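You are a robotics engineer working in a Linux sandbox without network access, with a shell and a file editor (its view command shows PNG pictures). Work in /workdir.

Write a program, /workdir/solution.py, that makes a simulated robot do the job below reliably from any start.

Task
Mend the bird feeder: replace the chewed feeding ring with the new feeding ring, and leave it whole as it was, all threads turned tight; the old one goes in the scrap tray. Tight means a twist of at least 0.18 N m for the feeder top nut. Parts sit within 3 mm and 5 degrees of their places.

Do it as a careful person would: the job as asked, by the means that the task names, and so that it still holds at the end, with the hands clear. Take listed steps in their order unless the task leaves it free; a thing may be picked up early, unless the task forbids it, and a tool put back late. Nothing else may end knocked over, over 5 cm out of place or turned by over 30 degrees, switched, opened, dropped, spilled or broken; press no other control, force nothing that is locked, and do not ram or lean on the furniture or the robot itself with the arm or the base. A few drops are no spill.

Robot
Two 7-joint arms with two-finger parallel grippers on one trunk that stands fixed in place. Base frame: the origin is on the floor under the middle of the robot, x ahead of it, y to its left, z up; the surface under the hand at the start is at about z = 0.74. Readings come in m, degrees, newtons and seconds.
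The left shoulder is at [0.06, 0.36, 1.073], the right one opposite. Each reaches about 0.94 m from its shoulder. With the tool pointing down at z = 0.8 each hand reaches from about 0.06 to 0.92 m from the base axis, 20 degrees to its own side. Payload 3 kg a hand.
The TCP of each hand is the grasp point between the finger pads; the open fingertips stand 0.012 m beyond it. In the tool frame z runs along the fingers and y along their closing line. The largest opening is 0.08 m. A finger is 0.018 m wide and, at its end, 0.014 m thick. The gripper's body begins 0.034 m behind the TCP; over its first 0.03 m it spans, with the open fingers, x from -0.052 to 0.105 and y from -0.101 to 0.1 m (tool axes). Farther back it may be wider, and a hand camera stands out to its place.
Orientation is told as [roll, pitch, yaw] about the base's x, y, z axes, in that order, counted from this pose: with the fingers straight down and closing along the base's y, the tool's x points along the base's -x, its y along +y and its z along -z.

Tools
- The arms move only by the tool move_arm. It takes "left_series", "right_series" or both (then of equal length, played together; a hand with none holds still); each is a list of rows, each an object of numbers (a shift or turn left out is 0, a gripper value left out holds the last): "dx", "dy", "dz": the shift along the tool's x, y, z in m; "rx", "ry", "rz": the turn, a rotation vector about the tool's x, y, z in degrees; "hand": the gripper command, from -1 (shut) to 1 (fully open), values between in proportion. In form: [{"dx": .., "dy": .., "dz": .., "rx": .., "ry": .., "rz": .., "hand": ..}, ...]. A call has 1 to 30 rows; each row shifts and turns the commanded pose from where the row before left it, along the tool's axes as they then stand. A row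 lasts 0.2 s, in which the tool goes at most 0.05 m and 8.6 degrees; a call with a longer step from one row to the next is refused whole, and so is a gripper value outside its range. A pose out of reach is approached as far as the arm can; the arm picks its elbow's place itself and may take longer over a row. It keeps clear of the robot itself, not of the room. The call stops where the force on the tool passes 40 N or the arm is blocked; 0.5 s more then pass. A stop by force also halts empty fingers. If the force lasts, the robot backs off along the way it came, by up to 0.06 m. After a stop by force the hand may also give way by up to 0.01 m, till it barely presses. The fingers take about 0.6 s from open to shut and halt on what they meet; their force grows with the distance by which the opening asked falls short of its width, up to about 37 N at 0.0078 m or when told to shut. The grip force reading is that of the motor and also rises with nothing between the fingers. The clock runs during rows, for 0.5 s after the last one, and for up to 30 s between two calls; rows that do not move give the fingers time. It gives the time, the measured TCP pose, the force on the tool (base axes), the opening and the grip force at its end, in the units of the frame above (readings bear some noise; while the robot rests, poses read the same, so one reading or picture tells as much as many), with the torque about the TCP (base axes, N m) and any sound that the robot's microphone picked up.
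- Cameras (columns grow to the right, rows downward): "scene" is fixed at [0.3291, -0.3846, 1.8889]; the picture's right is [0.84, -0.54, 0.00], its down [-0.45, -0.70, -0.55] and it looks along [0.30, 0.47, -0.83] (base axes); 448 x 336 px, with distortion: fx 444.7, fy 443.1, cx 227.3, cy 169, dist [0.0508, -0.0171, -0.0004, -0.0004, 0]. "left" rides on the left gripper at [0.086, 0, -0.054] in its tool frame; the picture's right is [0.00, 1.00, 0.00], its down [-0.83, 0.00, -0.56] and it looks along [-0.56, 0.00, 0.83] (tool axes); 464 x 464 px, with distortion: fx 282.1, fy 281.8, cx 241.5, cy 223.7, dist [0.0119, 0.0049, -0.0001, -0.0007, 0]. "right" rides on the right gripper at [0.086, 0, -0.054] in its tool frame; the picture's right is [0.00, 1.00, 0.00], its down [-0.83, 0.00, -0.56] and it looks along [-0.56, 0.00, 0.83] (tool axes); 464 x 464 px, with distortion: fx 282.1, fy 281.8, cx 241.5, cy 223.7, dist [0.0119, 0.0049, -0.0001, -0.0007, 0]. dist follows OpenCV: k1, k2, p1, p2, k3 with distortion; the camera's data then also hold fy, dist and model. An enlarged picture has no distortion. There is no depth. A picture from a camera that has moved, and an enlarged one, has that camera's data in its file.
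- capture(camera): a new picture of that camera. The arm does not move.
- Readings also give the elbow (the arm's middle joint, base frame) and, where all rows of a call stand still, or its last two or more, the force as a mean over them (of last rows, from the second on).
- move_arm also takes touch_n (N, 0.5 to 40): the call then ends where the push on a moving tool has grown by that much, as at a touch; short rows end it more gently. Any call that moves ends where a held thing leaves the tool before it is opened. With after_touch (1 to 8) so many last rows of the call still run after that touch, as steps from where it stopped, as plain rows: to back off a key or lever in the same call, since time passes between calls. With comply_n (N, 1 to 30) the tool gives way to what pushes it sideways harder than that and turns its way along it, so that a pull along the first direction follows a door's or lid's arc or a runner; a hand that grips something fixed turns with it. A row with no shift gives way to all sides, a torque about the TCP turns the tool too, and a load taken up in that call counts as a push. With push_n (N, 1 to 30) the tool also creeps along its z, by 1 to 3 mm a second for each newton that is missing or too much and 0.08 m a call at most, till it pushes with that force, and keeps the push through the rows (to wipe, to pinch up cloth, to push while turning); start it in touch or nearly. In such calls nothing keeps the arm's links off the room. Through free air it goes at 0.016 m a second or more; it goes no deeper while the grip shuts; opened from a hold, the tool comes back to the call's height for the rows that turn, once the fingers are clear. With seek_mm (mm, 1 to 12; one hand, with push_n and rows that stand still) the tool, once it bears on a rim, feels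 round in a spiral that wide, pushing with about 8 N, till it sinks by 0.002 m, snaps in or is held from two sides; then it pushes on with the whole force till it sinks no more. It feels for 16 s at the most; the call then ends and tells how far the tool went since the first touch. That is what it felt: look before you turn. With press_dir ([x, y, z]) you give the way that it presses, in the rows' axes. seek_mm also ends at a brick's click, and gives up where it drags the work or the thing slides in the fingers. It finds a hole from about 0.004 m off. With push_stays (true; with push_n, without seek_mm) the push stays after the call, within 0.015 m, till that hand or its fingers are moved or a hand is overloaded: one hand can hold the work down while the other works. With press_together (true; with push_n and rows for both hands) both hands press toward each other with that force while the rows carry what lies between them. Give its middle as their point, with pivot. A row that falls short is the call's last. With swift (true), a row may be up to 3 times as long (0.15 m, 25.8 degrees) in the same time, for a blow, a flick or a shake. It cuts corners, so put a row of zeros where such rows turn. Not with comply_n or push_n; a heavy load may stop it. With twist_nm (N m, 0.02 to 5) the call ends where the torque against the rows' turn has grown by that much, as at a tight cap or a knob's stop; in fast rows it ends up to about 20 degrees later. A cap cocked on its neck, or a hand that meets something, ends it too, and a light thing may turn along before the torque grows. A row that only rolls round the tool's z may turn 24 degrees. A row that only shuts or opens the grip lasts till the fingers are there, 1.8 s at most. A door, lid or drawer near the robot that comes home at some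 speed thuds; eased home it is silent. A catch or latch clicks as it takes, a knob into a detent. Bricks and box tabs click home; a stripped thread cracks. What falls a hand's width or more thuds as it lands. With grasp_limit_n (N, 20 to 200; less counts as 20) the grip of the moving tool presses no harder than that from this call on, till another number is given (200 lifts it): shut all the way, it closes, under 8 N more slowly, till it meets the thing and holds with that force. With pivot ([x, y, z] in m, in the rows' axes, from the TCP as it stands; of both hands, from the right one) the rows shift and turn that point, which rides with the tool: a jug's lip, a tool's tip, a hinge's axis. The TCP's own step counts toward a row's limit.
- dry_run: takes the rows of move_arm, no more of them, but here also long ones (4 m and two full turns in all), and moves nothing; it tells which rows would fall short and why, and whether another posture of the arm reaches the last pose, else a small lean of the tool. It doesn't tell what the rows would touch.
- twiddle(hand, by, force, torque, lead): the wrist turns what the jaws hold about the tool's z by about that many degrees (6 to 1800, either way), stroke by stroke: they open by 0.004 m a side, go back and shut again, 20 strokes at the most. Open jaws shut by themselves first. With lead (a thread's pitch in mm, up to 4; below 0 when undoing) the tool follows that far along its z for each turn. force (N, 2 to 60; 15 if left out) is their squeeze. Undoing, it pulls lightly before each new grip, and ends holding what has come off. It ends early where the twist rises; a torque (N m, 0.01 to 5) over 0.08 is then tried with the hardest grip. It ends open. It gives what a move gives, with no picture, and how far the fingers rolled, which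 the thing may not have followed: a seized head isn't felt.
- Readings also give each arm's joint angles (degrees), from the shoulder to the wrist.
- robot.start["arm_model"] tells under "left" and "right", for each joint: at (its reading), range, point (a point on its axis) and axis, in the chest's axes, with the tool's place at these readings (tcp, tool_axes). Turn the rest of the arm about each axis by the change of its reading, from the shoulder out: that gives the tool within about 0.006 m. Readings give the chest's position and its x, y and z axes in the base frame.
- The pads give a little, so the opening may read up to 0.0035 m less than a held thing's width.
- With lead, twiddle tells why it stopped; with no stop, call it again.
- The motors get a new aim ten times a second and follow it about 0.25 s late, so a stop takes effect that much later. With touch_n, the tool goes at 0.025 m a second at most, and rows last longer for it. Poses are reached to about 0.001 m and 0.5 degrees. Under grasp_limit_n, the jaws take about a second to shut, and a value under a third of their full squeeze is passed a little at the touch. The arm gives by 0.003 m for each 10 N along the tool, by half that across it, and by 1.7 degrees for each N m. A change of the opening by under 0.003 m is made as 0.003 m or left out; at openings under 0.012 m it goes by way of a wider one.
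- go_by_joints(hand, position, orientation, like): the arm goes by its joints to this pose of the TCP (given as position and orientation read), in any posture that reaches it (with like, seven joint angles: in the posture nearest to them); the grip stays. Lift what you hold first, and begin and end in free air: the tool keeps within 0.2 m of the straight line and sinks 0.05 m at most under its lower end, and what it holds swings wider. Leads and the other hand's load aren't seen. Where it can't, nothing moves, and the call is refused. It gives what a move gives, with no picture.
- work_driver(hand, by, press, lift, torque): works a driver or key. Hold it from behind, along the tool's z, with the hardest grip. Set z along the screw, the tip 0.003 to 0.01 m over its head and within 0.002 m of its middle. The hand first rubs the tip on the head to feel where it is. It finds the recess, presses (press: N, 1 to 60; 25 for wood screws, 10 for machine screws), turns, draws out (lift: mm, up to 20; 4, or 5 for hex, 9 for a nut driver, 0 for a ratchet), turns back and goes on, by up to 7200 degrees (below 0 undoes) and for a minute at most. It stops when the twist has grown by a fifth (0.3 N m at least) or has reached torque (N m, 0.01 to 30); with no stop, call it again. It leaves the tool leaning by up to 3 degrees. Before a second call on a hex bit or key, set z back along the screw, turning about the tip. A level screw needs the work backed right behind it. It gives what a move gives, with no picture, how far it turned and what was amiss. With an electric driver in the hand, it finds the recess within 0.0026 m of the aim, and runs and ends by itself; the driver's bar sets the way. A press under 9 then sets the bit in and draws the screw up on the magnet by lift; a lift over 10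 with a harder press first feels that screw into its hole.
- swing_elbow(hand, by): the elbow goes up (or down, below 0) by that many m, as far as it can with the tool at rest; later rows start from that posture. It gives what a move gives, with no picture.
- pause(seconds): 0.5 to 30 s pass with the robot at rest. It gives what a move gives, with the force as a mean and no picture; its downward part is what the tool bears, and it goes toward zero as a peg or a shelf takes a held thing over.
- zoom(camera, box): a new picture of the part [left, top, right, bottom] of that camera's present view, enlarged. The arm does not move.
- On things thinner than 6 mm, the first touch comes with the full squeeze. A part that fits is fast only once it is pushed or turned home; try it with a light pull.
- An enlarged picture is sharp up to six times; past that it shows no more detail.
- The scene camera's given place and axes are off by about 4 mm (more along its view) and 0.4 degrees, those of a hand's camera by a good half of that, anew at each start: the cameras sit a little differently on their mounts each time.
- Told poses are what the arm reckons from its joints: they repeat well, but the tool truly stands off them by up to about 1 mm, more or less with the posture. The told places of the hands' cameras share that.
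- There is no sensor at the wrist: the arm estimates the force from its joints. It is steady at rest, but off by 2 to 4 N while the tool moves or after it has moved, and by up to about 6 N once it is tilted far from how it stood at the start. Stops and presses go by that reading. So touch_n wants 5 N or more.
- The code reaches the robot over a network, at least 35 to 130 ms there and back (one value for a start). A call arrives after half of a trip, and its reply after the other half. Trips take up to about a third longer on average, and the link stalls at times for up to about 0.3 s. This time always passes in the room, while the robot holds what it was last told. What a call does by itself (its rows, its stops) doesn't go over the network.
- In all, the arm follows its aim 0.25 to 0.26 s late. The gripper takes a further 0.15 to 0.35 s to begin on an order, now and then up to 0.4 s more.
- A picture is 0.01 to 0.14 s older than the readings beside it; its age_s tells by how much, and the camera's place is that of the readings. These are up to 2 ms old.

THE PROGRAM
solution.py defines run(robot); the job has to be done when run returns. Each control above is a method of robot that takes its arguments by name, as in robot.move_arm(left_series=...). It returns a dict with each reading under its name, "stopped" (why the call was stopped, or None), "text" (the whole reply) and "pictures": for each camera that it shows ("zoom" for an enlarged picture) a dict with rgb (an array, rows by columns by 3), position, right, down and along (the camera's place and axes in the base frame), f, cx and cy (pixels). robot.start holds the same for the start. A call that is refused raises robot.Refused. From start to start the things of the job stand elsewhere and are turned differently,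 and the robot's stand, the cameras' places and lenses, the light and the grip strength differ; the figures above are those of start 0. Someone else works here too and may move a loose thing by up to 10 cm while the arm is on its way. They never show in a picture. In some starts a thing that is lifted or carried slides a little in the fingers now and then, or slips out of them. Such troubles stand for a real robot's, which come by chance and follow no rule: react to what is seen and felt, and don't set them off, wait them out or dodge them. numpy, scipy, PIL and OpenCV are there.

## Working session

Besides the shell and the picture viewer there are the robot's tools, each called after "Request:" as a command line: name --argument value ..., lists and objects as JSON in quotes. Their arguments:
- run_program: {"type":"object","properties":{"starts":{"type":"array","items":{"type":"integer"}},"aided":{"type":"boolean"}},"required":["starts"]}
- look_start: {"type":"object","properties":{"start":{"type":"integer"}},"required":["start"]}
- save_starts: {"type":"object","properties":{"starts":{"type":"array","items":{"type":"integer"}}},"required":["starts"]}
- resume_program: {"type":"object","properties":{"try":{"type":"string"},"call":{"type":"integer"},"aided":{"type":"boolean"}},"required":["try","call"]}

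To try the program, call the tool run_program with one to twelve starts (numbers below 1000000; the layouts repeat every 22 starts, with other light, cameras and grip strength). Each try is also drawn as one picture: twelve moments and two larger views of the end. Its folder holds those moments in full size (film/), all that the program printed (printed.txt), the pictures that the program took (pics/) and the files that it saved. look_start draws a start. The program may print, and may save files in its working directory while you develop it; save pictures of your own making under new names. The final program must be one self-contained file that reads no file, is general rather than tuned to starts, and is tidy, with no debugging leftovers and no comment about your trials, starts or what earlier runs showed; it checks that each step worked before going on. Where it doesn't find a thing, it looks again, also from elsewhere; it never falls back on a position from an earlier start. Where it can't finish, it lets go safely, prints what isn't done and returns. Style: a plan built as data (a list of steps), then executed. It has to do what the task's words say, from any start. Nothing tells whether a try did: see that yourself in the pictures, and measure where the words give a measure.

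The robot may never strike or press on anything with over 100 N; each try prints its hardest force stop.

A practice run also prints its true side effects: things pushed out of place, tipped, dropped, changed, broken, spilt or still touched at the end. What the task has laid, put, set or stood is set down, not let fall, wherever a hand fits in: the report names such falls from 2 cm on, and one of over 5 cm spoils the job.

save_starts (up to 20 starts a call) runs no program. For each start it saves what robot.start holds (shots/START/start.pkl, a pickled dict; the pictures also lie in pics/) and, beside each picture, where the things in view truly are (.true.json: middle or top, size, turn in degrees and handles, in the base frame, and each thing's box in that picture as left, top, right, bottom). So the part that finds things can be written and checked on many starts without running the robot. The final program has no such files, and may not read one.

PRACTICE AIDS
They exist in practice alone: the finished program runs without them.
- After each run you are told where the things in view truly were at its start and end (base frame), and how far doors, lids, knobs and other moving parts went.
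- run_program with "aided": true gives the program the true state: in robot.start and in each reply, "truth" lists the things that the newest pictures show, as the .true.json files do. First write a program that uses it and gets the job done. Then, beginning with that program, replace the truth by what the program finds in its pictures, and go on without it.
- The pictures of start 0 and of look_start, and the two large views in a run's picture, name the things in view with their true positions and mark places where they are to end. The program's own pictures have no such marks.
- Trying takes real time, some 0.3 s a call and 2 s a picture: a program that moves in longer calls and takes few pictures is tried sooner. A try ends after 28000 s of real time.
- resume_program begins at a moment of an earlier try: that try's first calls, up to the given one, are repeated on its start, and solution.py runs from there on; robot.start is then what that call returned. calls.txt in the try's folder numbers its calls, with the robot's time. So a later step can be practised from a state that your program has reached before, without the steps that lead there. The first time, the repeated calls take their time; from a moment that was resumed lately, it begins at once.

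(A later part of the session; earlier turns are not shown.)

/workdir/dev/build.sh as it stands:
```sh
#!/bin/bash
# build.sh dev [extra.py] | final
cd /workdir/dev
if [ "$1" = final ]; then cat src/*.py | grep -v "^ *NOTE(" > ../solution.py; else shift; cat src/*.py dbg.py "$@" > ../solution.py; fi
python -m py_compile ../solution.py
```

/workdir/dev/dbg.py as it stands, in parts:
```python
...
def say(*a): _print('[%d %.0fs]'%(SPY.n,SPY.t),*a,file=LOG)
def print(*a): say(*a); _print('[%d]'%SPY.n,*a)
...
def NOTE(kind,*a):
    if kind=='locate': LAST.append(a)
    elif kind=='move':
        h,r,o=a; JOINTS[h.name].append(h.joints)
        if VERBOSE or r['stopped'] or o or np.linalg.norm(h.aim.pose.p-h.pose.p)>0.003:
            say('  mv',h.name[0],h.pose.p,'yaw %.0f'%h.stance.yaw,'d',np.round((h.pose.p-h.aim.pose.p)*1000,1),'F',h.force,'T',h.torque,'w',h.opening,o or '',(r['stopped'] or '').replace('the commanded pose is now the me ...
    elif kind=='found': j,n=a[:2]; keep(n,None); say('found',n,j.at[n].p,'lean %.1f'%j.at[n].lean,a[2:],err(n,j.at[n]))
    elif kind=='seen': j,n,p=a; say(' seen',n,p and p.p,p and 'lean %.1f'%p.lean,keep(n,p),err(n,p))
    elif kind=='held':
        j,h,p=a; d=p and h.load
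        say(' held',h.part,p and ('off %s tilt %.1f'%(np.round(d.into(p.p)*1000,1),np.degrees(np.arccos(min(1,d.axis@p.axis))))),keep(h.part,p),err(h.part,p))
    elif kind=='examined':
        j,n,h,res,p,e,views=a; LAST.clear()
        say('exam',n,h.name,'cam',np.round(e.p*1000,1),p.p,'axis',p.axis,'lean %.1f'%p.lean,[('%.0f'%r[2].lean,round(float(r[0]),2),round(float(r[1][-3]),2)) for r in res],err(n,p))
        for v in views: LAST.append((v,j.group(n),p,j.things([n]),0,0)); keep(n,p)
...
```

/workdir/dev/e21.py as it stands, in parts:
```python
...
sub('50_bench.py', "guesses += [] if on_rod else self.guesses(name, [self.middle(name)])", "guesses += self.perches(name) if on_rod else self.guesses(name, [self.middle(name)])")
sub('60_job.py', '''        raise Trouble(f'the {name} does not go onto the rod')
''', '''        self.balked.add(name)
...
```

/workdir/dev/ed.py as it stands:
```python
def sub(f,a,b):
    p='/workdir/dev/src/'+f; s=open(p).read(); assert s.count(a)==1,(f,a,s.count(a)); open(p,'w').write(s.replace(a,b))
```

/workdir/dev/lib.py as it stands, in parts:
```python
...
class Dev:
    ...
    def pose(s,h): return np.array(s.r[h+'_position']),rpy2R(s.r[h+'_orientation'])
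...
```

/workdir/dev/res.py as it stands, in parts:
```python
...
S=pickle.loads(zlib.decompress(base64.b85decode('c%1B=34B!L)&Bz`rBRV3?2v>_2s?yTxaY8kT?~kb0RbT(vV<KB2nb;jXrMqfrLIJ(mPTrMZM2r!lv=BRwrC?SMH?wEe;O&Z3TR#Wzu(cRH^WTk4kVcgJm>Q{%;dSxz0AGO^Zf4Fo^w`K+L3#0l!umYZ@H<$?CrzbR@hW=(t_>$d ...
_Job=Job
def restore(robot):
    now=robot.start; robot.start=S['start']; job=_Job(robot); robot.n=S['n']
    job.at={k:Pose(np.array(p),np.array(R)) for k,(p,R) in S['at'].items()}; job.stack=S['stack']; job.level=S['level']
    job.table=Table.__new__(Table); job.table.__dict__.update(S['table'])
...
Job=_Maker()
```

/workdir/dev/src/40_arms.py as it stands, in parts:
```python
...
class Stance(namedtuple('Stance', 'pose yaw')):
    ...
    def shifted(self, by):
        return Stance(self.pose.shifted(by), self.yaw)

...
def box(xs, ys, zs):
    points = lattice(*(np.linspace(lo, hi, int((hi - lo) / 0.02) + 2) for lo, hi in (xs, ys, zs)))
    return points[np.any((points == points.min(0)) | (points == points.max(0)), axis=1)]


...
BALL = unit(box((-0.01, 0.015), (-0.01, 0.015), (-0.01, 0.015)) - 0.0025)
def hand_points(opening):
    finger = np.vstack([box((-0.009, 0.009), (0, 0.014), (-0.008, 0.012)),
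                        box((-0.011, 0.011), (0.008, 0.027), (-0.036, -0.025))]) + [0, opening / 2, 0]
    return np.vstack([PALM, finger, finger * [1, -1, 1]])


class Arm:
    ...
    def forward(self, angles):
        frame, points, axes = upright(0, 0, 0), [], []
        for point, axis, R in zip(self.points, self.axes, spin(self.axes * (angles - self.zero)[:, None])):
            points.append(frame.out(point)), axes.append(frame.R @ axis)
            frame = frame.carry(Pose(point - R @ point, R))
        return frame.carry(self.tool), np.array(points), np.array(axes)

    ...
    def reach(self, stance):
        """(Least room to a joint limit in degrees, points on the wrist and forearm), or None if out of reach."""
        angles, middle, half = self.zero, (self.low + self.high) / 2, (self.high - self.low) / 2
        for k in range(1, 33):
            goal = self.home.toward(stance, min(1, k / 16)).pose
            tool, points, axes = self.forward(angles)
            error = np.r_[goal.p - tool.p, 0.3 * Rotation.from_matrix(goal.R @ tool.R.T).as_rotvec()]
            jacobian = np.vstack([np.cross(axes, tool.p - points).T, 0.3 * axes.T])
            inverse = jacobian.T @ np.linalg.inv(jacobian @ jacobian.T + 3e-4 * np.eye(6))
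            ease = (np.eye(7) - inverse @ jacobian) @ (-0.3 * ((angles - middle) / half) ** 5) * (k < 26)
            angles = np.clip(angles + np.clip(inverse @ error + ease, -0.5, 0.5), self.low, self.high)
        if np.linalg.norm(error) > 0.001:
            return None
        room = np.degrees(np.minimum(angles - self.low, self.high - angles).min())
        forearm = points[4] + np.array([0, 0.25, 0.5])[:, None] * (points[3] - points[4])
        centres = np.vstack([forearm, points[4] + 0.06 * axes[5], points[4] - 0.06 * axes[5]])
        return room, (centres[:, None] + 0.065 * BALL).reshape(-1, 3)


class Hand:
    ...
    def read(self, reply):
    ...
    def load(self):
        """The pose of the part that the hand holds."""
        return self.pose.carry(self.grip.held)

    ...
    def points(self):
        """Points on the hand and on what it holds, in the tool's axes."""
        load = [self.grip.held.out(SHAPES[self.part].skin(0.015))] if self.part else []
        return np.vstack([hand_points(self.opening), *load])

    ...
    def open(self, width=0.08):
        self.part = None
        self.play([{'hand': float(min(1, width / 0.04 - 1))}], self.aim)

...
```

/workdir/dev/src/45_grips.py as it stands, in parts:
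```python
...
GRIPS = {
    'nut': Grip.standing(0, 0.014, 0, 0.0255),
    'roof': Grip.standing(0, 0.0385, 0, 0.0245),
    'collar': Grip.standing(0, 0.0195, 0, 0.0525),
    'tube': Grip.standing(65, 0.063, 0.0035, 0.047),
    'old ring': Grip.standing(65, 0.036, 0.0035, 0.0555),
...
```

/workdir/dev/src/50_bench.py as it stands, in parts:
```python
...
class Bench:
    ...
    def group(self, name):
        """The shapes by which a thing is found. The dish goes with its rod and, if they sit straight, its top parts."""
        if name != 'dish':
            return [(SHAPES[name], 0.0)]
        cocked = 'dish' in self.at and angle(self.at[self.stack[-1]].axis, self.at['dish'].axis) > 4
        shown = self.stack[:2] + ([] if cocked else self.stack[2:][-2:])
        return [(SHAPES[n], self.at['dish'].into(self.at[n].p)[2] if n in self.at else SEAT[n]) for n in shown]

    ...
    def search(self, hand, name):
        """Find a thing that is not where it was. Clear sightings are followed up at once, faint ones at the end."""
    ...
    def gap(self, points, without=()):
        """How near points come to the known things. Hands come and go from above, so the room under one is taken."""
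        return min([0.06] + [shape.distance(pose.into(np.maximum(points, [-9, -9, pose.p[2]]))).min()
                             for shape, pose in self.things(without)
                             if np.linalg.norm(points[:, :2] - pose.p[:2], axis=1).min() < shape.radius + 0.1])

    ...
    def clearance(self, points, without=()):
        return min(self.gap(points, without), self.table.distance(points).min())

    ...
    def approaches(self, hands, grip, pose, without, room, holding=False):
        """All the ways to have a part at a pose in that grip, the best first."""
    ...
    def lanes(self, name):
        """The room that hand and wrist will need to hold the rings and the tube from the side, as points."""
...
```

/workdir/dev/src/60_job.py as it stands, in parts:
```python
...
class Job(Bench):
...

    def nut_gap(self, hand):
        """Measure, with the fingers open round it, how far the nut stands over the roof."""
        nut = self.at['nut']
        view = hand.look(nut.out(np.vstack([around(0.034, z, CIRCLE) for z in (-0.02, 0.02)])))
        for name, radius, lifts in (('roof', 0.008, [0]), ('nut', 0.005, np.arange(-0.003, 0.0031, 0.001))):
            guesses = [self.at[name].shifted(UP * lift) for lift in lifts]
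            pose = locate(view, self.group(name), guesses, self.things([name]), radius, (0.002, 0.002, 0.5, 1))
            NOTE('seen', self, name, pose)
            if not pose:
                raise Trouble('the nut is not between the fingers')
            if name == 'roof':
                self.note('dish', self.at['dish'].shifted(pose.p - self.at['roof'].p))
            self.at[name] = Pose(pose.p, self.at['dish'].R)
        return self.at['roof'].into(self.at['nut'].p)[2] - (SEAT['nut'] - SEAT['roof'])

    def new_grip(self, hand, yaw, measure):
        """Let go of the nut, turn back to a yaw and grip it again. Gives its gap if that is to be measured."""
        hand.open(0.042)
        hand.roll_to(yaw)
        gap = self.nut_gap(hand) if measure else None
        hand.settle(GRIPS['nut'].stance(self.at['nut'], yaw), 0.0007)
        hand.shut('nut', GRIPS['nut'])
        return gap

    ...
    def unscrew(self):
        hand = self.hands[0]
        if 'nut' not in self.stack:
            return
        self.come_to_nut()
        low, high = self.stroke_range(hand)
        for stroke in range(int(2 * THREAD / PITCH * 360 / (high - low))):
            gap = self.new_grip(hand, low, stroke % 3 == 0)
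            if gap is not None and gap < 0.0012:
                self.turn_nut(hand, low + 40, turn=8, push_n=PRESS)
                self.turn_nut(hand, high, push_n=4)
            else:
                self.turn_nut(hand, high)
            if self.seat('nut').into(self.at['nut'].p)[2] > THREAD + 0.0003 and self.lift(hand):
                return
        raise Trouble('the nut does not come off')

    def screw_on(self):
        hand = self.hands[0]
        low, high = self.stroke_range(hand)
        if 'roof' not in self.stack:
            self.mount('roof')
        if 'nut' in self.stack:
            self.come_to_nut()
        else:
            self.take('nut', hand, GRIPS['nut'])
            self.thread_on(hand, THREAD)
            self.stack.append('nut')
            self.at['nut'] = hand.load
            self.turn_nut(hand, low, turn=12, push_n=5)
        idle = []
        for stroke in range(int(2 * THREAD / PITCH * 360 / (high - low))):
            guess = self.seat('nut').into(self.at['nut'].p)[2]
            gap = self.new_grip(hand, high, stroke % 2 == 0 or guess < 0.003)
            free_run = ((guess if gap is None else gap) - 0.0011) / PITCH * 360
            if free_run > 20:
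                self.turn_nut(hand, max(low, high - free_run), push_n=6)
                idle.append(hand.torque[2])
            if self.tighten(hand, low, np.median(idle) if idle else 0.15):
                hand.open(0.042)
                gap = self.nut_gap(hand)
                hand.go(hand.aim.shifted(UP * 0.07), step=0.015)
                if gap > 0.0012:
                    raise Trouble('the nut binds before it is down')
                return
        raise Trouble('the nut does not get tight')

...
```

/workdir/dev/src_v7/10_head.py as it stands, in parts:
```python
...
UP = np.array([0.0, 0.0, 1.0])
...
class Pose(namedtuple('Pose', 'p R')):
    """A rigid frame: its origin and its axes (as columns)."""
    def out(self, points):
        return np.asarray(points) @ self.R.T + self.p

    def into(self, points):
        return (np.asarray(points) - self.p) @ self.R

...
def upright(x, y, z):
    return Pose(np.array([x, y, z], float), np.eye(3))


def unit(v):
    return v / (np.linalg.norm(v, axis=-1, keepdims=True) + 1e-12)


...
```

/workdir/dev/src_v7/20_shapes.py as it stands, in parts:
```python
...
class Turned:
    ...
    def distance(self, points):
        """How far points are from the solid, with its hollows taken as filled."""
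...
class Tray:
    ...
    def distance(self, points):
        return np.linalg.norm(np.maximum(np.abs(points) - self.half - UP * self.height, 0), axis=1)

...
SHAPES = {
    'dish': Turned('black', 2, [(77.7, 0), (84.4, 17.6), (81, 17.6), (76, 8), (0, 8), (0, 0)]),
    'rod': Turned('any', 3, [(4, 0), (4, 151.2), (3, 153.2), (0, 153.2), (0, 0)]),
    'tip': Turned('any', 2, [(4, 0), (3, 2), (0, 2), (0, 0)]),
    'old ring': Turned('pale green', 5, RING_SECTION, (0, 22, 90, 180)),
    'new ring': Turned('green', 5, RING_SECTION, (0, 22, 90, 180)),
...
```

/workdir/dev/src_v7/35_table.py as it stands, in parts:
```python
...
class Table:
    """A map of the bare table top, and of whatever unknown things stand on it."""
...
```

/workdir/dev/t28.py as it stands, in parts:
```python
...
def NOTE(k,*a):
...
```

```bash
cd /workdir/dev; python - <<'E'
from ed import sub
sub('60_job.py', '''    def nut_gap(self, hand):
        """Measure, with the fingers open round it, how far the nut stands over the roof."""
''', '''    def nut_gap(self, hand, measure=True):
        """See, with the fingers open round the nut, where the feeder is. Gives how far the nut stands over the roof.

        That gap is either measured or reckoned from the turns made.
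        """
''')
sub('60_job.py', '''        for name, radius, lifts in (('roof', 0.008, [0]), ('nut', 0.005, np.arange(-0.003, 0.0031, 0.001))):
''', '''        targets = [('roof', 0.008, [0]), ('nut', 0.005, np.arange(-0.003, 0.0031, 0.001))]
        for name, radius, lifts in targets if measure else targets[:1]:
''')
sub('60_job.py', '''Gives its gap if that is to be measured."""''', '''Gives its gap."""''')
sub('60_job.py', "        gap = self.nut_gap(hand) if measure else None\n", "        gap = self.nut_gap(hand, measure)\n        NOTE('gap', self, gap)\n")
sub('60_job.py', '''            gap = self.new_grip(hand, low, stroke % 3 == 0)
            if gap is not None and gap < 0.0012:
''', '''            if self.new_grip(hand, low, stroke % 3 == 0) < 0.0012:
''')
sub('60_job.py', "((guess if gap is None else gap) - 0.0011)", "(gap - 0.0011)")
E
cd ../runs; python - <<'E'
import json,glob,numpy as np
for f in sorted(glob.glob('066_start183/pics/*.json')):
    if '.true' in f: continue
    d=json.load(open(f)); n=f.split('/')[-1][:-5]
    if 22<=int(n[:3])<=62: print(n,np.round(d['position'],3),np.round(d['along'],2))
E
grep "STEP\|spot" 068_start183/log.txt | cut -c1-90 | head -24
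```

```text
023_left [0.335 0.16  1.114] [ 0.56  0.   -0.83]
026_scene [0.598 0.839 1.372] [ 0.08 -0.79 -0.61]
029_zoom [0.656 0.336 1.054] [-0.09 -0.55 -0.83]
031_zoom [0.556 0.267 1.015] [ 0.55 -0.1  -0.83]
034_zoom [0.618 0.169 1.015] [ 0.15  0.54 -0.83]
036_zoom [0.624 0.298 1.092] [ 0.09 -0.26 -0.96]
039_zoom [0.557 0.254 1.025] [ 0.56  0.   -0.83]
041_zoom [0.556 0.254 1.019] [ 0.56  0.   -0.83]
047_zoom [0.708 0.198 0.959] [-0.42  0.36 -0.83]
[0 0s] STEP find the things cpu 0
[22 24s] STEP check the camera on the feeder cpu 15
[30 53s] STEP unscrew the nut cpu 17
[90 171s] STEP put the nut aside cpu 19
[90 171s]  spot nut [0.68   0.41   0.7399]
[98 184s] STEP take the roof off cpu 20
[108 197s]  spot roof [0.58   0.05   0.7399]
[116 210s] STEP take the collar off cpu 22
[126 224s]  spot collar [0.74   0.49   0.7399]
[134 236s] STEP get the new ring ready cpu 24
[134 236s] STEP take the tube off cpu 24
[144 254s]  spot tube [0.78   0.35   0.7399]
[152 266s] STEP take the chewed ring off cpu 26
[162 282s]  spot old ring [ 0.6    -0.13    0.7399]
[170 295s] STEP put the new ring on cpu 28
[204 348s] STEP put the tube on cpu 32
[227 383s] STEP put the collar on cpu 33
[248 417s] STEP put the roof on cpu 34
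[269 449s] STEP screw the nut on tight cpu 35
[342 595s] STEP put the chewed ring in the scrap tray cpu 39
```

View /workdir/runs/066_start183/film.png

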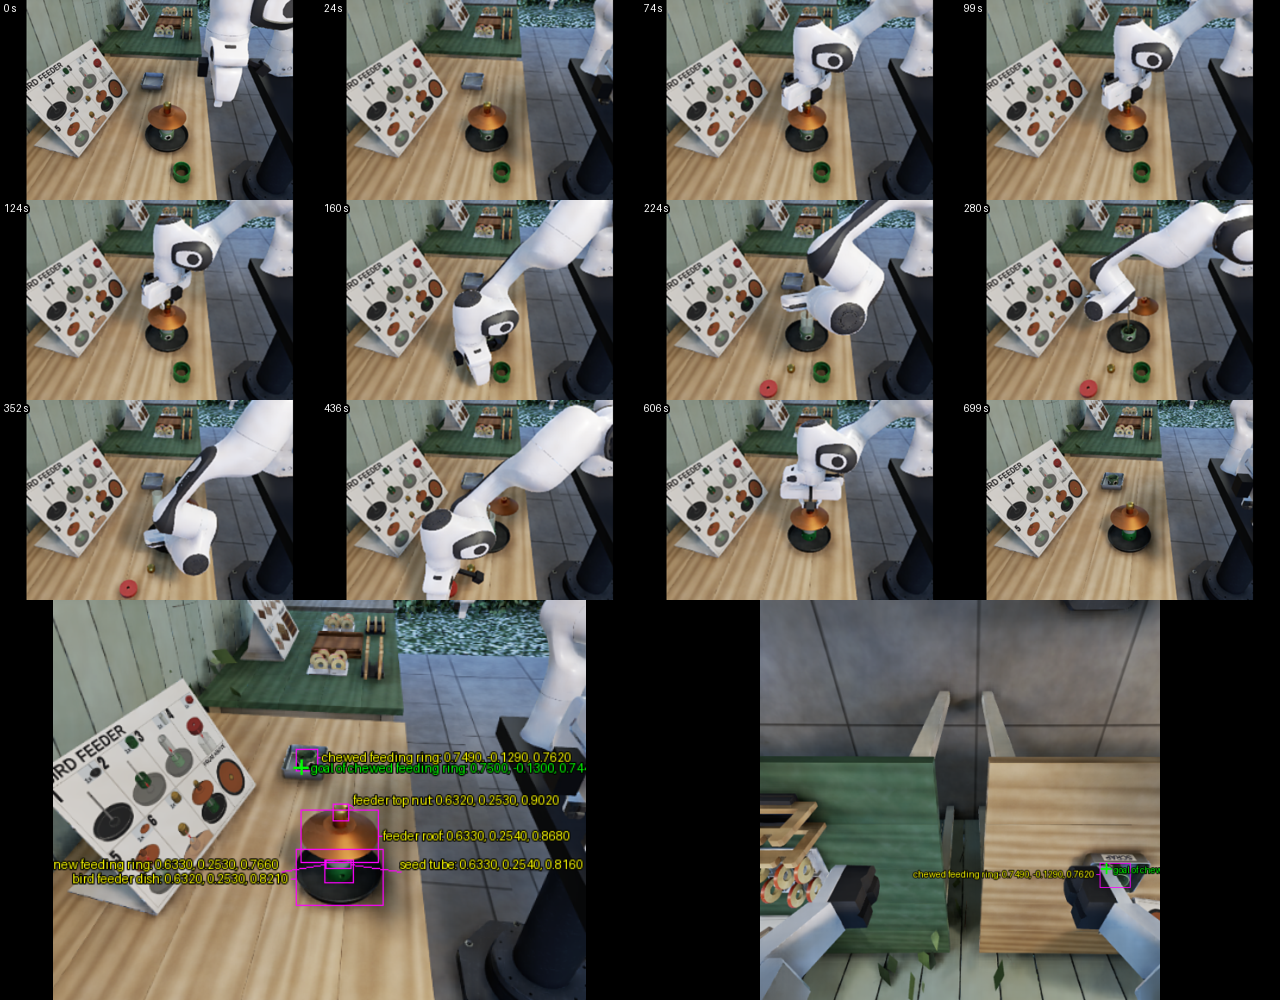

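```bash
cd /workdir; cat > solution.py <<'E'
def run(robot):
    print(robot.start['text'][:900])
    for c in ('left','scene'): robot.capture(camera=c)
E
```

```text
(no output)
```

Request:
resume_program --try "066_start183" --call 138

```text
start 183: the program ran to its end; ended at 247 s after 2 calls; force stops 0; side effects: feeder dish is still touched; picture: runs/076_start183/film.png
truly, at the start (base frame, m): bird feeder dish middle [0.642, 0.253, 0.821], turned -71.0 degrees; new feeding ring middle [0.579, 0.42, 0.758], turned -74.0 degrees; seed tube middle [0.642, 0.253, 0.816], turned -71.0 degrees; feeder roof middle [0.643, 0.253, 0.868], turned -71.0 degrees; feeder top nut middle [0.642, 0.253, 0.902], turned -71.0 degrees; chewed feeding ring middle [0.642, 0.253, 0.766], turned -71.0 degrees; feeder scrap top [0.75, -0.13, 0.744], turned -90.0 degrees
truly, at the end (base frame, m): bird feeder dish middle [0.642, 0.253, 0.821], turned -71.0 degrees; new feeding ring middle [0.579, 0.42, 0.758], turned -74.0 degrees; seed tube middle [0.71, 0.068, 0.78], turned -101.0 degrees; tube collar middle [0.74, 0.491, 0.749], turned -71.0 degrees; feeder roof middle [0.58, 0.05, 0.762], turned -71.0 degrees; feeder top nut middle [0.682, 0.411, 0.752], turned -62.0 degrees; chewed feeding ring middle [0.642, 0.253, 0.766], turned -71.0 degrees; feeder scrap top [0.75, -0.13, 0.744], turned -90.0 degrees; scrap tray middle [0.75, -0.13, 0.755], turned -90.0 degrees; bird feeder leaflet middle [0.998, 0.162, 0.873], turned -101.0 degrees
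clock: 246.9
left_position: [0.7069, 0.0706, 0.8082]
left_orientation: [-3.0, 65.0, 77.3]
left_contact_force: [-1.4, 0.2, -0.3]
left_mean force: [-0.94, -0.17, -0.48]
left_wrist_torque: [-0.21, 0.14, 0.07]
left_gripper_width: 0.0609
left_grip_force: 0.1
left_joint angles: [15.3, 55.6, -5.7, 82.8, 78.0, 73.4, 42.7]
left_elbow: [0.3581, 0.2871, 1.1839]
right_position: [0.3602, -0.4606, 1.07]
right_orientation: [0.0, 0.0, 0.0]
right_contact_force: [1.7, 1.3, -0.4]
right_mean force: [1.5, 1.7, -0.94]
right_wrist_torque: [-0.07, 0.22, -0.23]
right_gripper_width: 0.0801
right_grip_force: 0.0
right_joint angles: [15.7, -49.8, -30.6, 156.3, -24.3, 70.9, 3.2]
right_elbow: [-0.117, -0.4531, 1.331]
left joints allow a turn about the tool's z of: [250.0, -70.0]
the left wrist leant on something, up to 44 N
chest position: [-0.0001, 0.0001, 1.073]
chest axes: [[1.0, 0.0, 0.0], [0.0, 1.0, 0.0], [0.0,
```

```bash
cd /workdir/dev; ./build.sh final; d=$(ls -d ../runs/07*_start183 | tail -1); echo $d; ls $d/pics $d/film | tail -24
```

```text
../runs/076_start183
../runs/076_start183/film:
00_0s.png
01_18s.png
02_46s.png
03_68s.png
04_84s.png
05_105s.png
06_118s.png
07_139s.png
08_169s.png
09_201s.png
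10_224s.png
11_247s.png

../runs/076_start183/pics:
168_left.json
168_left.png
169_scene.json
169_scene.png
```

```bash
cd /workdir; cat > /tmp/t2.py <<'E'
import sys; sys.path.insert(0,'/workdir')
import pickle,glob,types,numpy as np, solution as S
np.set_printoptions(precision=3,suppress=True)
st=pickle.load(open('/workdir/runs/068_start183/snaps.pkl','rb')); s=st['take the tube off']; st=s['start']
r=types.SimpleNamespace(start=st,Refused=KeyError)
j=S.Job(r); arm=j.hands[0].arm
rod=S.upright(.642,.253,.748)
tool,p,a=arm.forward(np.radians([15.3,55.6,-5.7,82.8,78.0,73.4,42.7])); print(tool.p); print(p[3:]); print(a[3:])
def cen(p,a): return np.vstack([p[4]+np.arange(0,.55,.05)[:,None]*(p[3]-p[4]),p[4]+.06*a[5],p[4]-.06*a[5],p[6],p[6]+.05*a[6],p[6]-.05*a[6]])
print('true posture: centres to rod',S.SHAPES['rod'].distance(rod.into(cen(p,a))))
stance=S.GRIPS['tube'].stance(S.upright(.71,.068,.74),80)
room,pts=arm.reach(stance); n=len(S.BALL); print(n,'model: surface pts to rod',S.SHAPES['rod'].distance(rod.into(pts)).min())
c=pts.reshape(-1,n,3).mean(1); print(c); print('centres',S.SHAPES['rod'].distance(rod.into(c)))
print('WRIST',S.SHAPES['rod'].distance(rod.into(stance.pose.out(S.WRIST))).min(),'hand',S.SHAPES['rod'].distance(rod.into(stance.pose.out(S.hand_points(.06)))).min())
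E
python /tmp/t2.py; grep -n "reach(.*)\[1\]\|reach\[1\]\|BALL" dev/src/*.py
```

```text
[0.706 0.07  0.808]
[[0.358 0.287 1.184]
 [0.672 0.239 0.953]
 [0.672 0.239 0.953]
 [0.721 0.16  0.851]]
[[ 0.208  0.975  0.082]
 [-0.664  0.079  0.744]
 [-0.659  0.407 -0.632]
 [ 0.149  0.895  0.422]]
true posture: centres to rod [0.06  0.065 0.075 0.088 0.102 0.118 0.135 0.153 0.171 0.19  0.208 0.018
 0.118 0.118 0.095 0.152]
26 model: surface pts to rod 0.012905511393429232
[[0.673 0.244 0.943]
 [0.598 0.271 0.999]
 [0.523 0.299 1.056]
 [0.638 0.269 0.901]
 [0.709 0.218 0.984]]
centres [0.051 0.108 0.199 0.013 0.11 ]
WRIST 0.027412392307035172 hand 0.04867302426372856
dev/src/40_arms.py:68:BALL = unit(box((-0.01, 0.015), (-0.01, 0.015), (-0.01, 0.015)) - 0.0025)
dev/src/40_arms.py:116:        return room, (centres[:, None] + 0.065 * BALL).reshape(-1, 3)
dev/src/50_bench.py:366:        return bool(reach and reach[0] > 8 and reach[1][:, 2].min() > self.level + 0.015
dev/src/50_bench.py:367:                    and self.clearance(reach[1], [hand.part]) > 0.005 and hand.arm.reach(stance.shifted(UP * above)))
dev/src/50_bench.py:408:                lanes.append(hand.arm.reach(way.stance)[1])
```

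View /workdir/runs/076_start183/pics/169_scene.png

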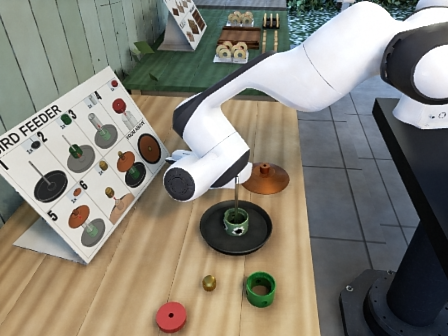

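```bash
cd /workdir/dev; cp ../solution.py /tmp/old_sol.py; python - <<'E'
from ed import sub
sub('40_arms.py', "BALL = unit(box((-0.01, 0.015), (-0.01, 0.015), (-0.01, 0.015)) - 0.0025)", "GIRTH = 0.066   # the room that wrist and forearm need round their middles\nBALL = GIRTH * unit(box((-0.01, 0.015), (-0.01, 0.015), (-0.01, 0.015)) - 0.0025)")
sub('40_arms.py', "points on the wrist and forearm), or None if out of reach.", "middles of the wrist and forearm), or None if out of reach.")
sub('40_arms.py', """        forearm = points[4] + np.array([0, 0.25, 0.5])[:, None] * (points[3] - points[4])
        centres = np.vstack([forearm, points[4] + 0.06 * axes[5], points[4] - 0.06 * axes[5]])
        return room, (centres[:, None] + 0.065 * BALL).reshape(-1, 3)
""", """        forearm = points[4] + np.linspace(0, 0.5, 5)[:, None] * (points[3] - points[4])
        return room, np.vstack([forearm, points[4] + 0.06 * axes[5], points[4] - 0.06 * axes[5]])
""")
sub('50_bench.py', """        return bool(reach and reach[0] > 8 and reach[1][:, 2].min() > self.level + 0.015
                    and self.clearance(reach[1], [hand.part]) > 0.005 and hand.arm.reach(stance.shifted(UP * above)))
""", """        return bool(reach and reach[0] > 8 and reach[1][:, 2].min() > self.level + GIRTH + 0.014
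                    and self.clearance(reach[1], [hand.part]) > GIRTH and hand.arm.reach(stance.shifted(UP * above)))
""")
sub('50_bench.py', "                lanes.append(hand.arm.reach(way.stance)[1])\n", "                lanes += [middle + BALL for middle in hand.arm.reach(way.stance)[1]]\n")
sub('50_bench.py', "return min([0.06] + [", "return min([0.08] + [")
sub('dbg.py', "        h,r,o=a; JOINTS[h.name].append(h.joints)\n", "        h,r,o=a; JOINTS[h.name].append(h.joints)\n        for l in r['text'].splitlines():\n            if 'leant' in l or 'out of reach' in l: say('  TEXT',l[:200],h.pose.p,h.joints)\n")
E
./build.sh final; awk 'length>120' ../solution.py; cp ../solution.py /tmp/new_sol.py
cat > /tmp/t3.py <<'E'
import sys; sys.path.insert(0,'/tmp')
import pickle,glob,types,re,numpy as np, old_sol, new_sol
def make(S,s):
    j=S.Job(types.SimpleNamespace(start=s['start'],Refused=KeyError))
    j.at={k:S.Pose(np.array(p),np.array(R)) for k,(p,R) in s['at'].items()}; j.stack=list(s['stack']); j.level=s['level']
    j.table=S.Table.__new__(S.Table); j.table.__dict__.update(s['table'])
    j.hands=[next(h for h in j.hands if h.name==d['name']) for d in s['hands']]
    return j
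seen=set()
for f in sorted(glob.glob('/workdir/runs/0[56]*/snaps.pkl'),reverse=True):
    k=int(re.search(r'start(\d+)',f).group(1))%22
    sn=pickle.load(open(f,'rb'))
    if k in seen or 'put the tube on' not in sn or 'find the things' not in sn or 'start' not in sn['put the tube on']: continue
    seen.add(k); out=[]
    for step,name in (('take the tube off','tube'),('take the chewed ring off','old ring'),('put the new ring on','new ring'),('put the tube on','tube')):
        r=[]
        for S in (old_sol,new_sol):
            j=make(S,sn[step]); w=j.stack if name in j.stack else [name]
            r.append(len(list(j.approaches(j.hands[:1],S.GRIPS[name],j.at[name],w,.003))))
        out.append('%d>%d'%tuple(r))
    print(k,f[14:-10],out,flush=True)
E
timeout 550 python /tmp/t3.py
```

```text
14 068_start190 ['7>7', '7>7', '7>7', '6>6']
13 068_start189 ['7>7', '7>7', '7>7', '5>5']
8 068_start184 ['7>7', '5>5', '7>7', '7>7']
7 068_start183 ['7>7', '6>6', '7>7', '7>7']
21 063_start175 ['7>7', '6>6', '7>7', '7>7']
18 063_start150 ['7>7', '7>7', '5>5', '6>6']
12 063_start122 ['6>6', '6>6', '7>7', '5>5']
5 061_start159 ['7>7', '7>7', '7>7', '6>6']
20 058_start152 ['7>7', '7>7', '3>3', '7>7']
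19 058_start151 ['7>7', '7>7', '5>5', '7>7']
17 058_start149 ['6>6', '6>6', '6>6', '7>7']
16 058_start148 ['7>7', '7>6', '6>6', '7>7']
15 058_start147 ['7>7', '6>6', '7>7', '6>6']
11 058_start143 ['7>7', '7>7', '5>5', '5>5']
10 058_start142 ['6>6', '6>6', '7>7', '4>4']
9 057_start141 ['7>7', '5>5', '7>7', '7>7']
6 057_start138 ['5>5', '5>5', '7>7', '4>4']
4 057_start136 ['7>7', '7>7', '7>7', '6>6']
3 057_start135 ['6>6', '6>6', '6>6', '4>4']
2 057_start134 ['7>7', '4>4', '7>7', '3>3']
1 057_start133 ['7>7', '6>6', '7>7', '6>6']
0 057_start132 ['7>7', '6>6', '5>5', '7>7']Traceback (most recent call last):
  File "<stdin>", line 17, in <module>
  File "/workdir/dev/ed.py", line 2, in sub
    p='/workdir/dev/src/'+f; s=open(p).read(); assert s.count(a)==1,(f,a,s.count(a)); open(p,'w').write(s.replace(a,b))
                               ~~~~^^^
FileNotFoundError: [Errno 2] No such file or directory: '/workdir/dev/src/dbg.py'
```

```bash
cd /workdir/dev; ./build.sh final; wc -l ../solution.py; awk 'length>120' ../solution.py | wc -l; grep -n "NOTE(\|truth" ../solution.py; python -m pyflakes ../solution.py 2>&1 | head; python -c "import ast;ast.parse(open('/workdir/solution.py').read())"; ls
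```

```text
1980 ../solution.py
0
python3.13: No module named pyflakes
a.txt
aA.txt
b.txt
bA.txt
ba.py
build.sh
casts.pkl
casts2.pkl
colours.pkl
cols.pkl
dbg.py
e1.py
e10.py
e11.py
e12.py
e13.py
e14.py
e15.py
e16.py
e17.py
e18.py
e19.py
e2.py
e20.py
e21.py
e22.py
e3.py
e4.py
e5.py
e6.py
e7.py
e8.py
e9.py
ed.py
final_060.py
final_062.py
final_066.py
final_067.py
geo.py
hs.py
kin.py
lg.py
lib.py
m.png
m2.png
m3.png
maps0.pkl
maps1.pkl
mapsA0.pkl
mapsA1.pkl
mk.sh
mkdrop.py
mkres.py
mont.py
oldports.pkl
p.py
ports2.pkl
res.py
ringviews.pkl
s.png
scenes0.png
scenes1.png
sec.json
sm.py
src
src_v1
src_v2
src_v3
src_v4
src_v5
src_v6
src_v7
surveys.pkl
t1.py
t10.py
t11.py
t12.py
t13.py
t14.py
t15.py
t16.py
t17.py
t18.py
t19.py
t2.py
t20.py
t21.py
t22.py
t23.py
t24.py
t25.py
t26.py
t27.py
t28.py
t29.py
t3.py
t30.py
t31.py
t32.py
t33.py
t34.py
t35.py
t36.py
t37.py
t38.py
t39.py
t4.py
t40.py
t41.py
t5.py
t6.py
t7.py
t8.py
t9.py
vis.py
wander.py
x1.py
x2.py
x3.py
x4.py
x5.py
x6.py
x7.py
x8.py
x9.py
xa.py
xj.py
```

```bash
cd /workdir/dev; diff final_067.py ../solution.py
```

```text
667c667,668
< BALL = unit(box((-0.01, 0.015), (-0.01, 0.015), (-0.01, 0.015)) - 0.0025)
---
> GIRTH = 0.066   # the room that wrist and forearm need round their middles
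> BALL = GIRTH * unit(box((-0.01, 0.015), (-0.01, 0.015), (-0.01, 0.015)) - 0.0025)
700c701
<         """(Least room to a joint limit in degrees, points on the wrist and forearm), or None if out of reach."""
---
>         """(Least room to a joint limit in degrees, middles of the wrist and forearm), or None if out of reach."""
713,715c714,715
<         forearm = points[4] + np.array([0, 0.25, 0.5])[:, None] * (points[3] - points[4])
<         centres = np.vstack([forearm, points[4] + 0.06 * axes[5], points[4] - 0.06 * axes[5]])
<         return room, (centres[:, None] + 0.065 * BALL).reshape(-1, 3)
---
>         forearm = points[4] + np.linspace(0, 0.5, 5)[:, None] * (points[3] - points[4])
>         return room, np.vstack([forearm, points[4] + 0.06 * axes[5], points[4] - 0.06 * axes[5]])
746a747,751
>     def flipped(self):
>         """Whether the wrist has turned over, so that it bends the way in which it has little play."""
>         return abs(self.joints[4]) > (90 if self.joints[5] < 0 else 150)
> 
>     @property
748,749c753,754
<         """Whether the shoulder has wound itself up toward the ends of its joints."""
<         return np.abs(self.joints[[0, 2]]).max() > 115
---
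>         """Whether the shoulder or the wrist has wound itself up toward the ends of its joints."""
>         return self.flipped or np.abs(self.joints[[0, 2]]).max() > 115
825a831,836
>     def climb(self):
>         """Rise by a hand's width, taking the backward bend out of the wrist meanwhile."""
>         hinge = self.arm.forward(np.radians(self.joints))[2][5]
>         R = spin(hinge * np.radians(max(0, -self.joints[5]))) @ self.pose.R
>         self.go(Stance(Pose(self.pose.p + UP * 0.1, R), yaw_of(R, self.aim.yaw)), step=0.02)
> 
889c900
< TILTS = (0, -25, 25, 48, 65)
---
> TILTS = (0, 25, -25, 48, 65)
1234c1245
<         return min([0.06] + [shape.distance(pose.into(np.maximum(points, [-9, -9, pose.p[2]]))).min()
---
>         return min([0.08] + [shape.distance(pose.into(np.maximum(points, [-9, -9, pose.p[2]]))).min()
1247a1259,1260
>             while hand.flipped and hand.pose.p[2] < self.level + 0.27:
>                 hand.climb()
1283a1297,1298
>         if np.linalg.norm(stance.pose.p[:2] - [REST[0], -REST[1] * hand.side]) < 0.25:   # the other hand waits there
>             return False
1285,1286c1300,1301
<         return bool(reach and reach[0] > 8 and reach[1][:, 2].min() > self.level + 0.015
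<                     and self.clearance(reach[1], [hand.part]) > 0.005 and hand.arm.reach(stance.shifted(UP * above)))
---
>         return bool(reach and reach[0] > 8 and reach[1][:, 2].min() > self.level + GIRTH + 0.014
>                     and self.clearance(reach[1], [hand.part]) > GIRTH and hand.arm.reach(stance.shifted(UP * above)))
1327c1342
<                 lanes.append(hand.arm.reach(way.stance)[1])
---
>                 lanes += [middle + BALL for middle in hand.arm.reach(way.stance)[1]]
1776,1777c1791,1795
<     def nut_gap(self, hand):
<         """Measure, with the fingers open round it, how far the nut stands over the roof."""
---
>     def nut_gap(self, hand, measure=True):
>         """See, with the fingers open round the nut, where the feeder is. Gives how far the nut stands over the roof.
> 
>         That gap is either measured or reckoned from the turns made.
>         """
1780c1798,1799
<         for name, radius, lifts in (('roof', 0.008, [0]), ('nut', 0.005, np.arange(-0.003, 0.0031, 0.001))):
---
>         targets = [('roof', 0.008, [0]), ('nut', 0.005, np.arange(-0.003, 0.0031, 0.001))]
>         for name, radius, lifts in targets if measure else targets[:1]:
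1791c1810
<         """Let go of the nut, turn back to a yaw and grip it again. Gives its gap if that is to be measured."""
---
>         """Let go of the nut, turn back to a yaw and grip it again. Gives its gap."""
1794c1813
<         gap = self.nut_gap(hand) if measure else None
---
>         gap = self.nut_gap(hand, measure)
1812,1813c1831
<             gap = self.new_grip(hand, low, stroke % 3 == 0)
<             if gap is not None and gap < 0.0012:
---
>             if self.new_grip(hand, low, stroke % 3 == 0) < 0.0012:
1839c1857
<             free_run = ((guess if gap is None else gap) - 0.0011) / PITCH * 360
---
>             free_run = (gap - 0.0011) / PITCH * 360
```

```bash
cd /workdir/dev; cp ../solution.py final_068.py; sed -n 1740,1900p ../solution.py
```

```text
            self.mount('tube')
            self.balked.remove('collar')
        self.mount('collar')

    def ports_off(self):
        """By how many degrees the new ring has to turn to face as the old one did at first."""
        old, new = self.ports['old ring'], self.ports['new ring']
        return (old[0] - new[-1] + 45) % 90 - 45 if old and new else 0

    def put_new_ring_on(self):
        """Mount the new ring and turn it on its seat, a stroke at a time, to face as the old one did."""
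        name, hand, grip = 'new ring', self.hands[0], GRIPS['new ring']
        self.mount(name)
        for _ in range(8):
            ways = {round(w.stance.yaw, -1): w for w in self.approaches([hand], grip, self.at[name], self.stack, 0.005)}
            yaws = longest_run(np.sort(self.yaws(hand, grip.tilt)), lambda yaw: yaw in ways)
            if abs(self.ports_off()) <= 2 or len(yaws) < 2:
                break
            start = min(yaws, key=lambda yaw: abs(yaw + self.ports_off() / 2 - np.mean(yaws)))
            if self.come_to(name, ways[start]):
                hand.shut(name, grip)
                seat, end = hand.load, np.clip(start + self.ports_off(), yaws[0], yaws[-1])
                hand.go(*(grip.stance(seat.shifted(UP * 0.002), yaw) for yaw in (start, end)), turn=4, touch_n=12)
                self.lower(hand, grip.stance(seat, end), seat.axis, 7)
                self.let_go(hand, hand.load)
        self.check_seated(name)
        if abs(self.ports_off()) > 4:
            print(f'The ports of the new ring stay turned by {abs(self.ports_off())} degrees.')

    # -- the nut

    def stroke_range(self, hand):
        """The longest run of yaws through which the hand can turn the nut."""
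        def free(yaw):
            stance = GRIPS['nut'].stance(self.seat('nut'), yaw)
            reach, room = hand.arm.reach(stance), self.clearance(stance.pose.out(points), [*self.stack, 'nut'])
            return bool(reach and reach[0] > 8 and room > 0.005)

        points = hand_points(0.04)
        yaws = longest_run(range(-240, 150, 10), free)
        if len(yaws) < 8:
            raise Trouble('the hand has no room to turn the nut')
        return yaws[0], yaws[-1]

    def come_to_nut(self):
        for _ in range(5):
            way = self.way_to('nut', self.hands[:1], [GRIPS['nut']])
            if way and self.come_to('nut', way):
                return
        raise Trouble('the hand did not get to the nut')

    def nut_gap(self, hand, measure=True):
        """See, with the fingers open round the nut, where the feeder is. Gives how far the nut stands over the roof.

        That gap is either measured or reckoned from the turns made.
        """
        nut = self.at['nut']
        view = hand.look(nut.out(np.vstack([around(0.034, z, CIRCLE) for z in (-0.02, 0.02)])))
        targets = [('roof', 0.008, [0]), ('nut', 0.005, np.arange(-0.003, 0.0031, 0.001))]
        for name, radius, lifts in targets if measure else targets[:1]:
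            guesses = [self.at[name].shifted(UP * lift) for lift in lifts]
            pose = locate(view, self.group(name), guesses, self.things([name]), radius, (0.002, 0.002, 0.5, 1))
            if not pose:
                raise Trouble('the nut is not between the fingers')
            if name == 'roof':
                self.note('dish', self.at['dish'].shifted(pose.p - self.at['roof'].p))
            self.at[name] = Pose(pose.p, self.at['dish'].R)
        return self.at['roof'].into(self.at['nut'].p)[2] - (SEAT['nut'] - SEAT['roof'])

    def new_grip(self, hand, yaw, measure):
        """Let go of the nut, turn back to a yaw and grip it again. Gives its gap."""
        hand.open(0.042)
        hand.roll_to(yaw)
        gap = self.nut_gap(hand, measure)
        hand.settle(GRIPS['nut'].stance(self.at['nut'], yaw), 0.0007)
        hand.shut('nut', GRIPS['nut'])
        return gap

    def turn_nut(self, hand, yaw, **options):
        start = hand.aim.yaw
        stopped = hand.roll_to(yaw, (yaw - start) / 360 * PITCH, **options)
        self.at['nut'] = self.at['nut'].shifted(self.at['dish'].axis * (hand.stance.yaw - start) / 360 * PITCH)
        return stopped

    def unscrew(self):
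        hand = self.hands[0]
        if 'nut' not in self.stack:
            return
        self.come_to_nut()
        low, high = self.stroke_range(hand)
        for stroke in range(int(2 * THREAD / PITCH * 360 / (high - low))):
            if self.new_grip(hand, low, stroke % 3 == 0) < 0.0012:
                self.turn_nut(hand, low + 40, turn=8, push_n=PRESS)
                self.turn_nut(hand, high, push_n=4)
            else:
                self.turn_nut(hand, high)
            if self.seat('nut').into(self.at['nut'].p)[2] > THREAD + 0.0003 and self.lift(hand):
                return
        raise Trouble('the nut does not come off')

    def screw_on(self):
        hand = self.hands[0]
        low, high = self.stroke_range(hand)
        if 'roof' not in self.stack:
            self.mount('roof')
        if 'nut' in self.stack:
            self.come_to_nut()
        else:
            self.take('nut', hand, GRIPS['nut'])
            self.thread_on(hand, THREAD)
            self.stack.append('nut')
            self.at['nut'] = hand.load
            self.turn_nut(hand, low, turn=12, push_n=5)
        idle = []
        for stroke in range(int(2 * THREAD / PITCH * 360 / (high - low))):
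            guess = self.seat('nut').into(self.at['nut'].p)[2]
            gap = self.new_grip(hand, high, stroke % 2 == 0 or guess < 0.003)
            free_run = (gap - 0.0011) / PITCH * 360
            if free_run > 20:
                self.turn_nut(hand, max(low, high - free_run), push_n=6)
                idle.append(hand.torque[2])
            if self.tighten(hand, low, np.median(idle) if idle else 0.15):
                hand.open(0.042)
                gap = self.nut_gap(hand)
                hand.go(hand.aim.shifted(UP * 0.07), step=0.015)
                if gap > 0.0012:
                    raise Trouble('the nut binds before it is down')
                return
        raise Trouble('the nut does not get tight')

    def tighten(self, hand, low, idle):
        """Turn on slowly, pressing the feeder down so that it stays put. True once the nut is tight.

        idle is the twist that the wrist reads while the nut runs free.
        """
        twists = []
        while hand.aim.yaw > low + 10:
            if twists:
                stopped = self.turn_nut(hand, hand.aim.yaw - 4, turn=3, push_n=PRESS)
            else:
                stopped = self.turn_nut(hand, max(low, hand.aim.yaw - 100), turn=5, push_n=PRESS, twist_nm=0.25)
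            twists.append(0.25 if stopped else hand.torque[2] - idle)
            if min(twists[-2:]) > TWIST and len(twists) > 1 or len(twists) > 10 and np.median(twists) > 0.75 * TWIST:
                self.turn_nut(hand, hand.aim.yaw - 4, turn=3, push_n=PRESS)
                return True
            if max(twists[-3:]) < 0.22:
                twists = []
        return False

    # -- the end

    def check_whole(self):
        """See that the feeder stands whole, and draw the hands back."""
        hand = self.hands[0]
        self.clear_for(hand)
        if not self.check_feeder(hand, plain(*(self.at['dish'].p + [-0.08, 0, 0.25]))):
            raise Trouble('the feeder is not where it was')
        for name in ('roof', 'nut'):
            if self.close_up(hand, name, 0.005) is None:
                raise Trouble(f'the {name} does not show on the feeder')
            self.check_seated(name)
```

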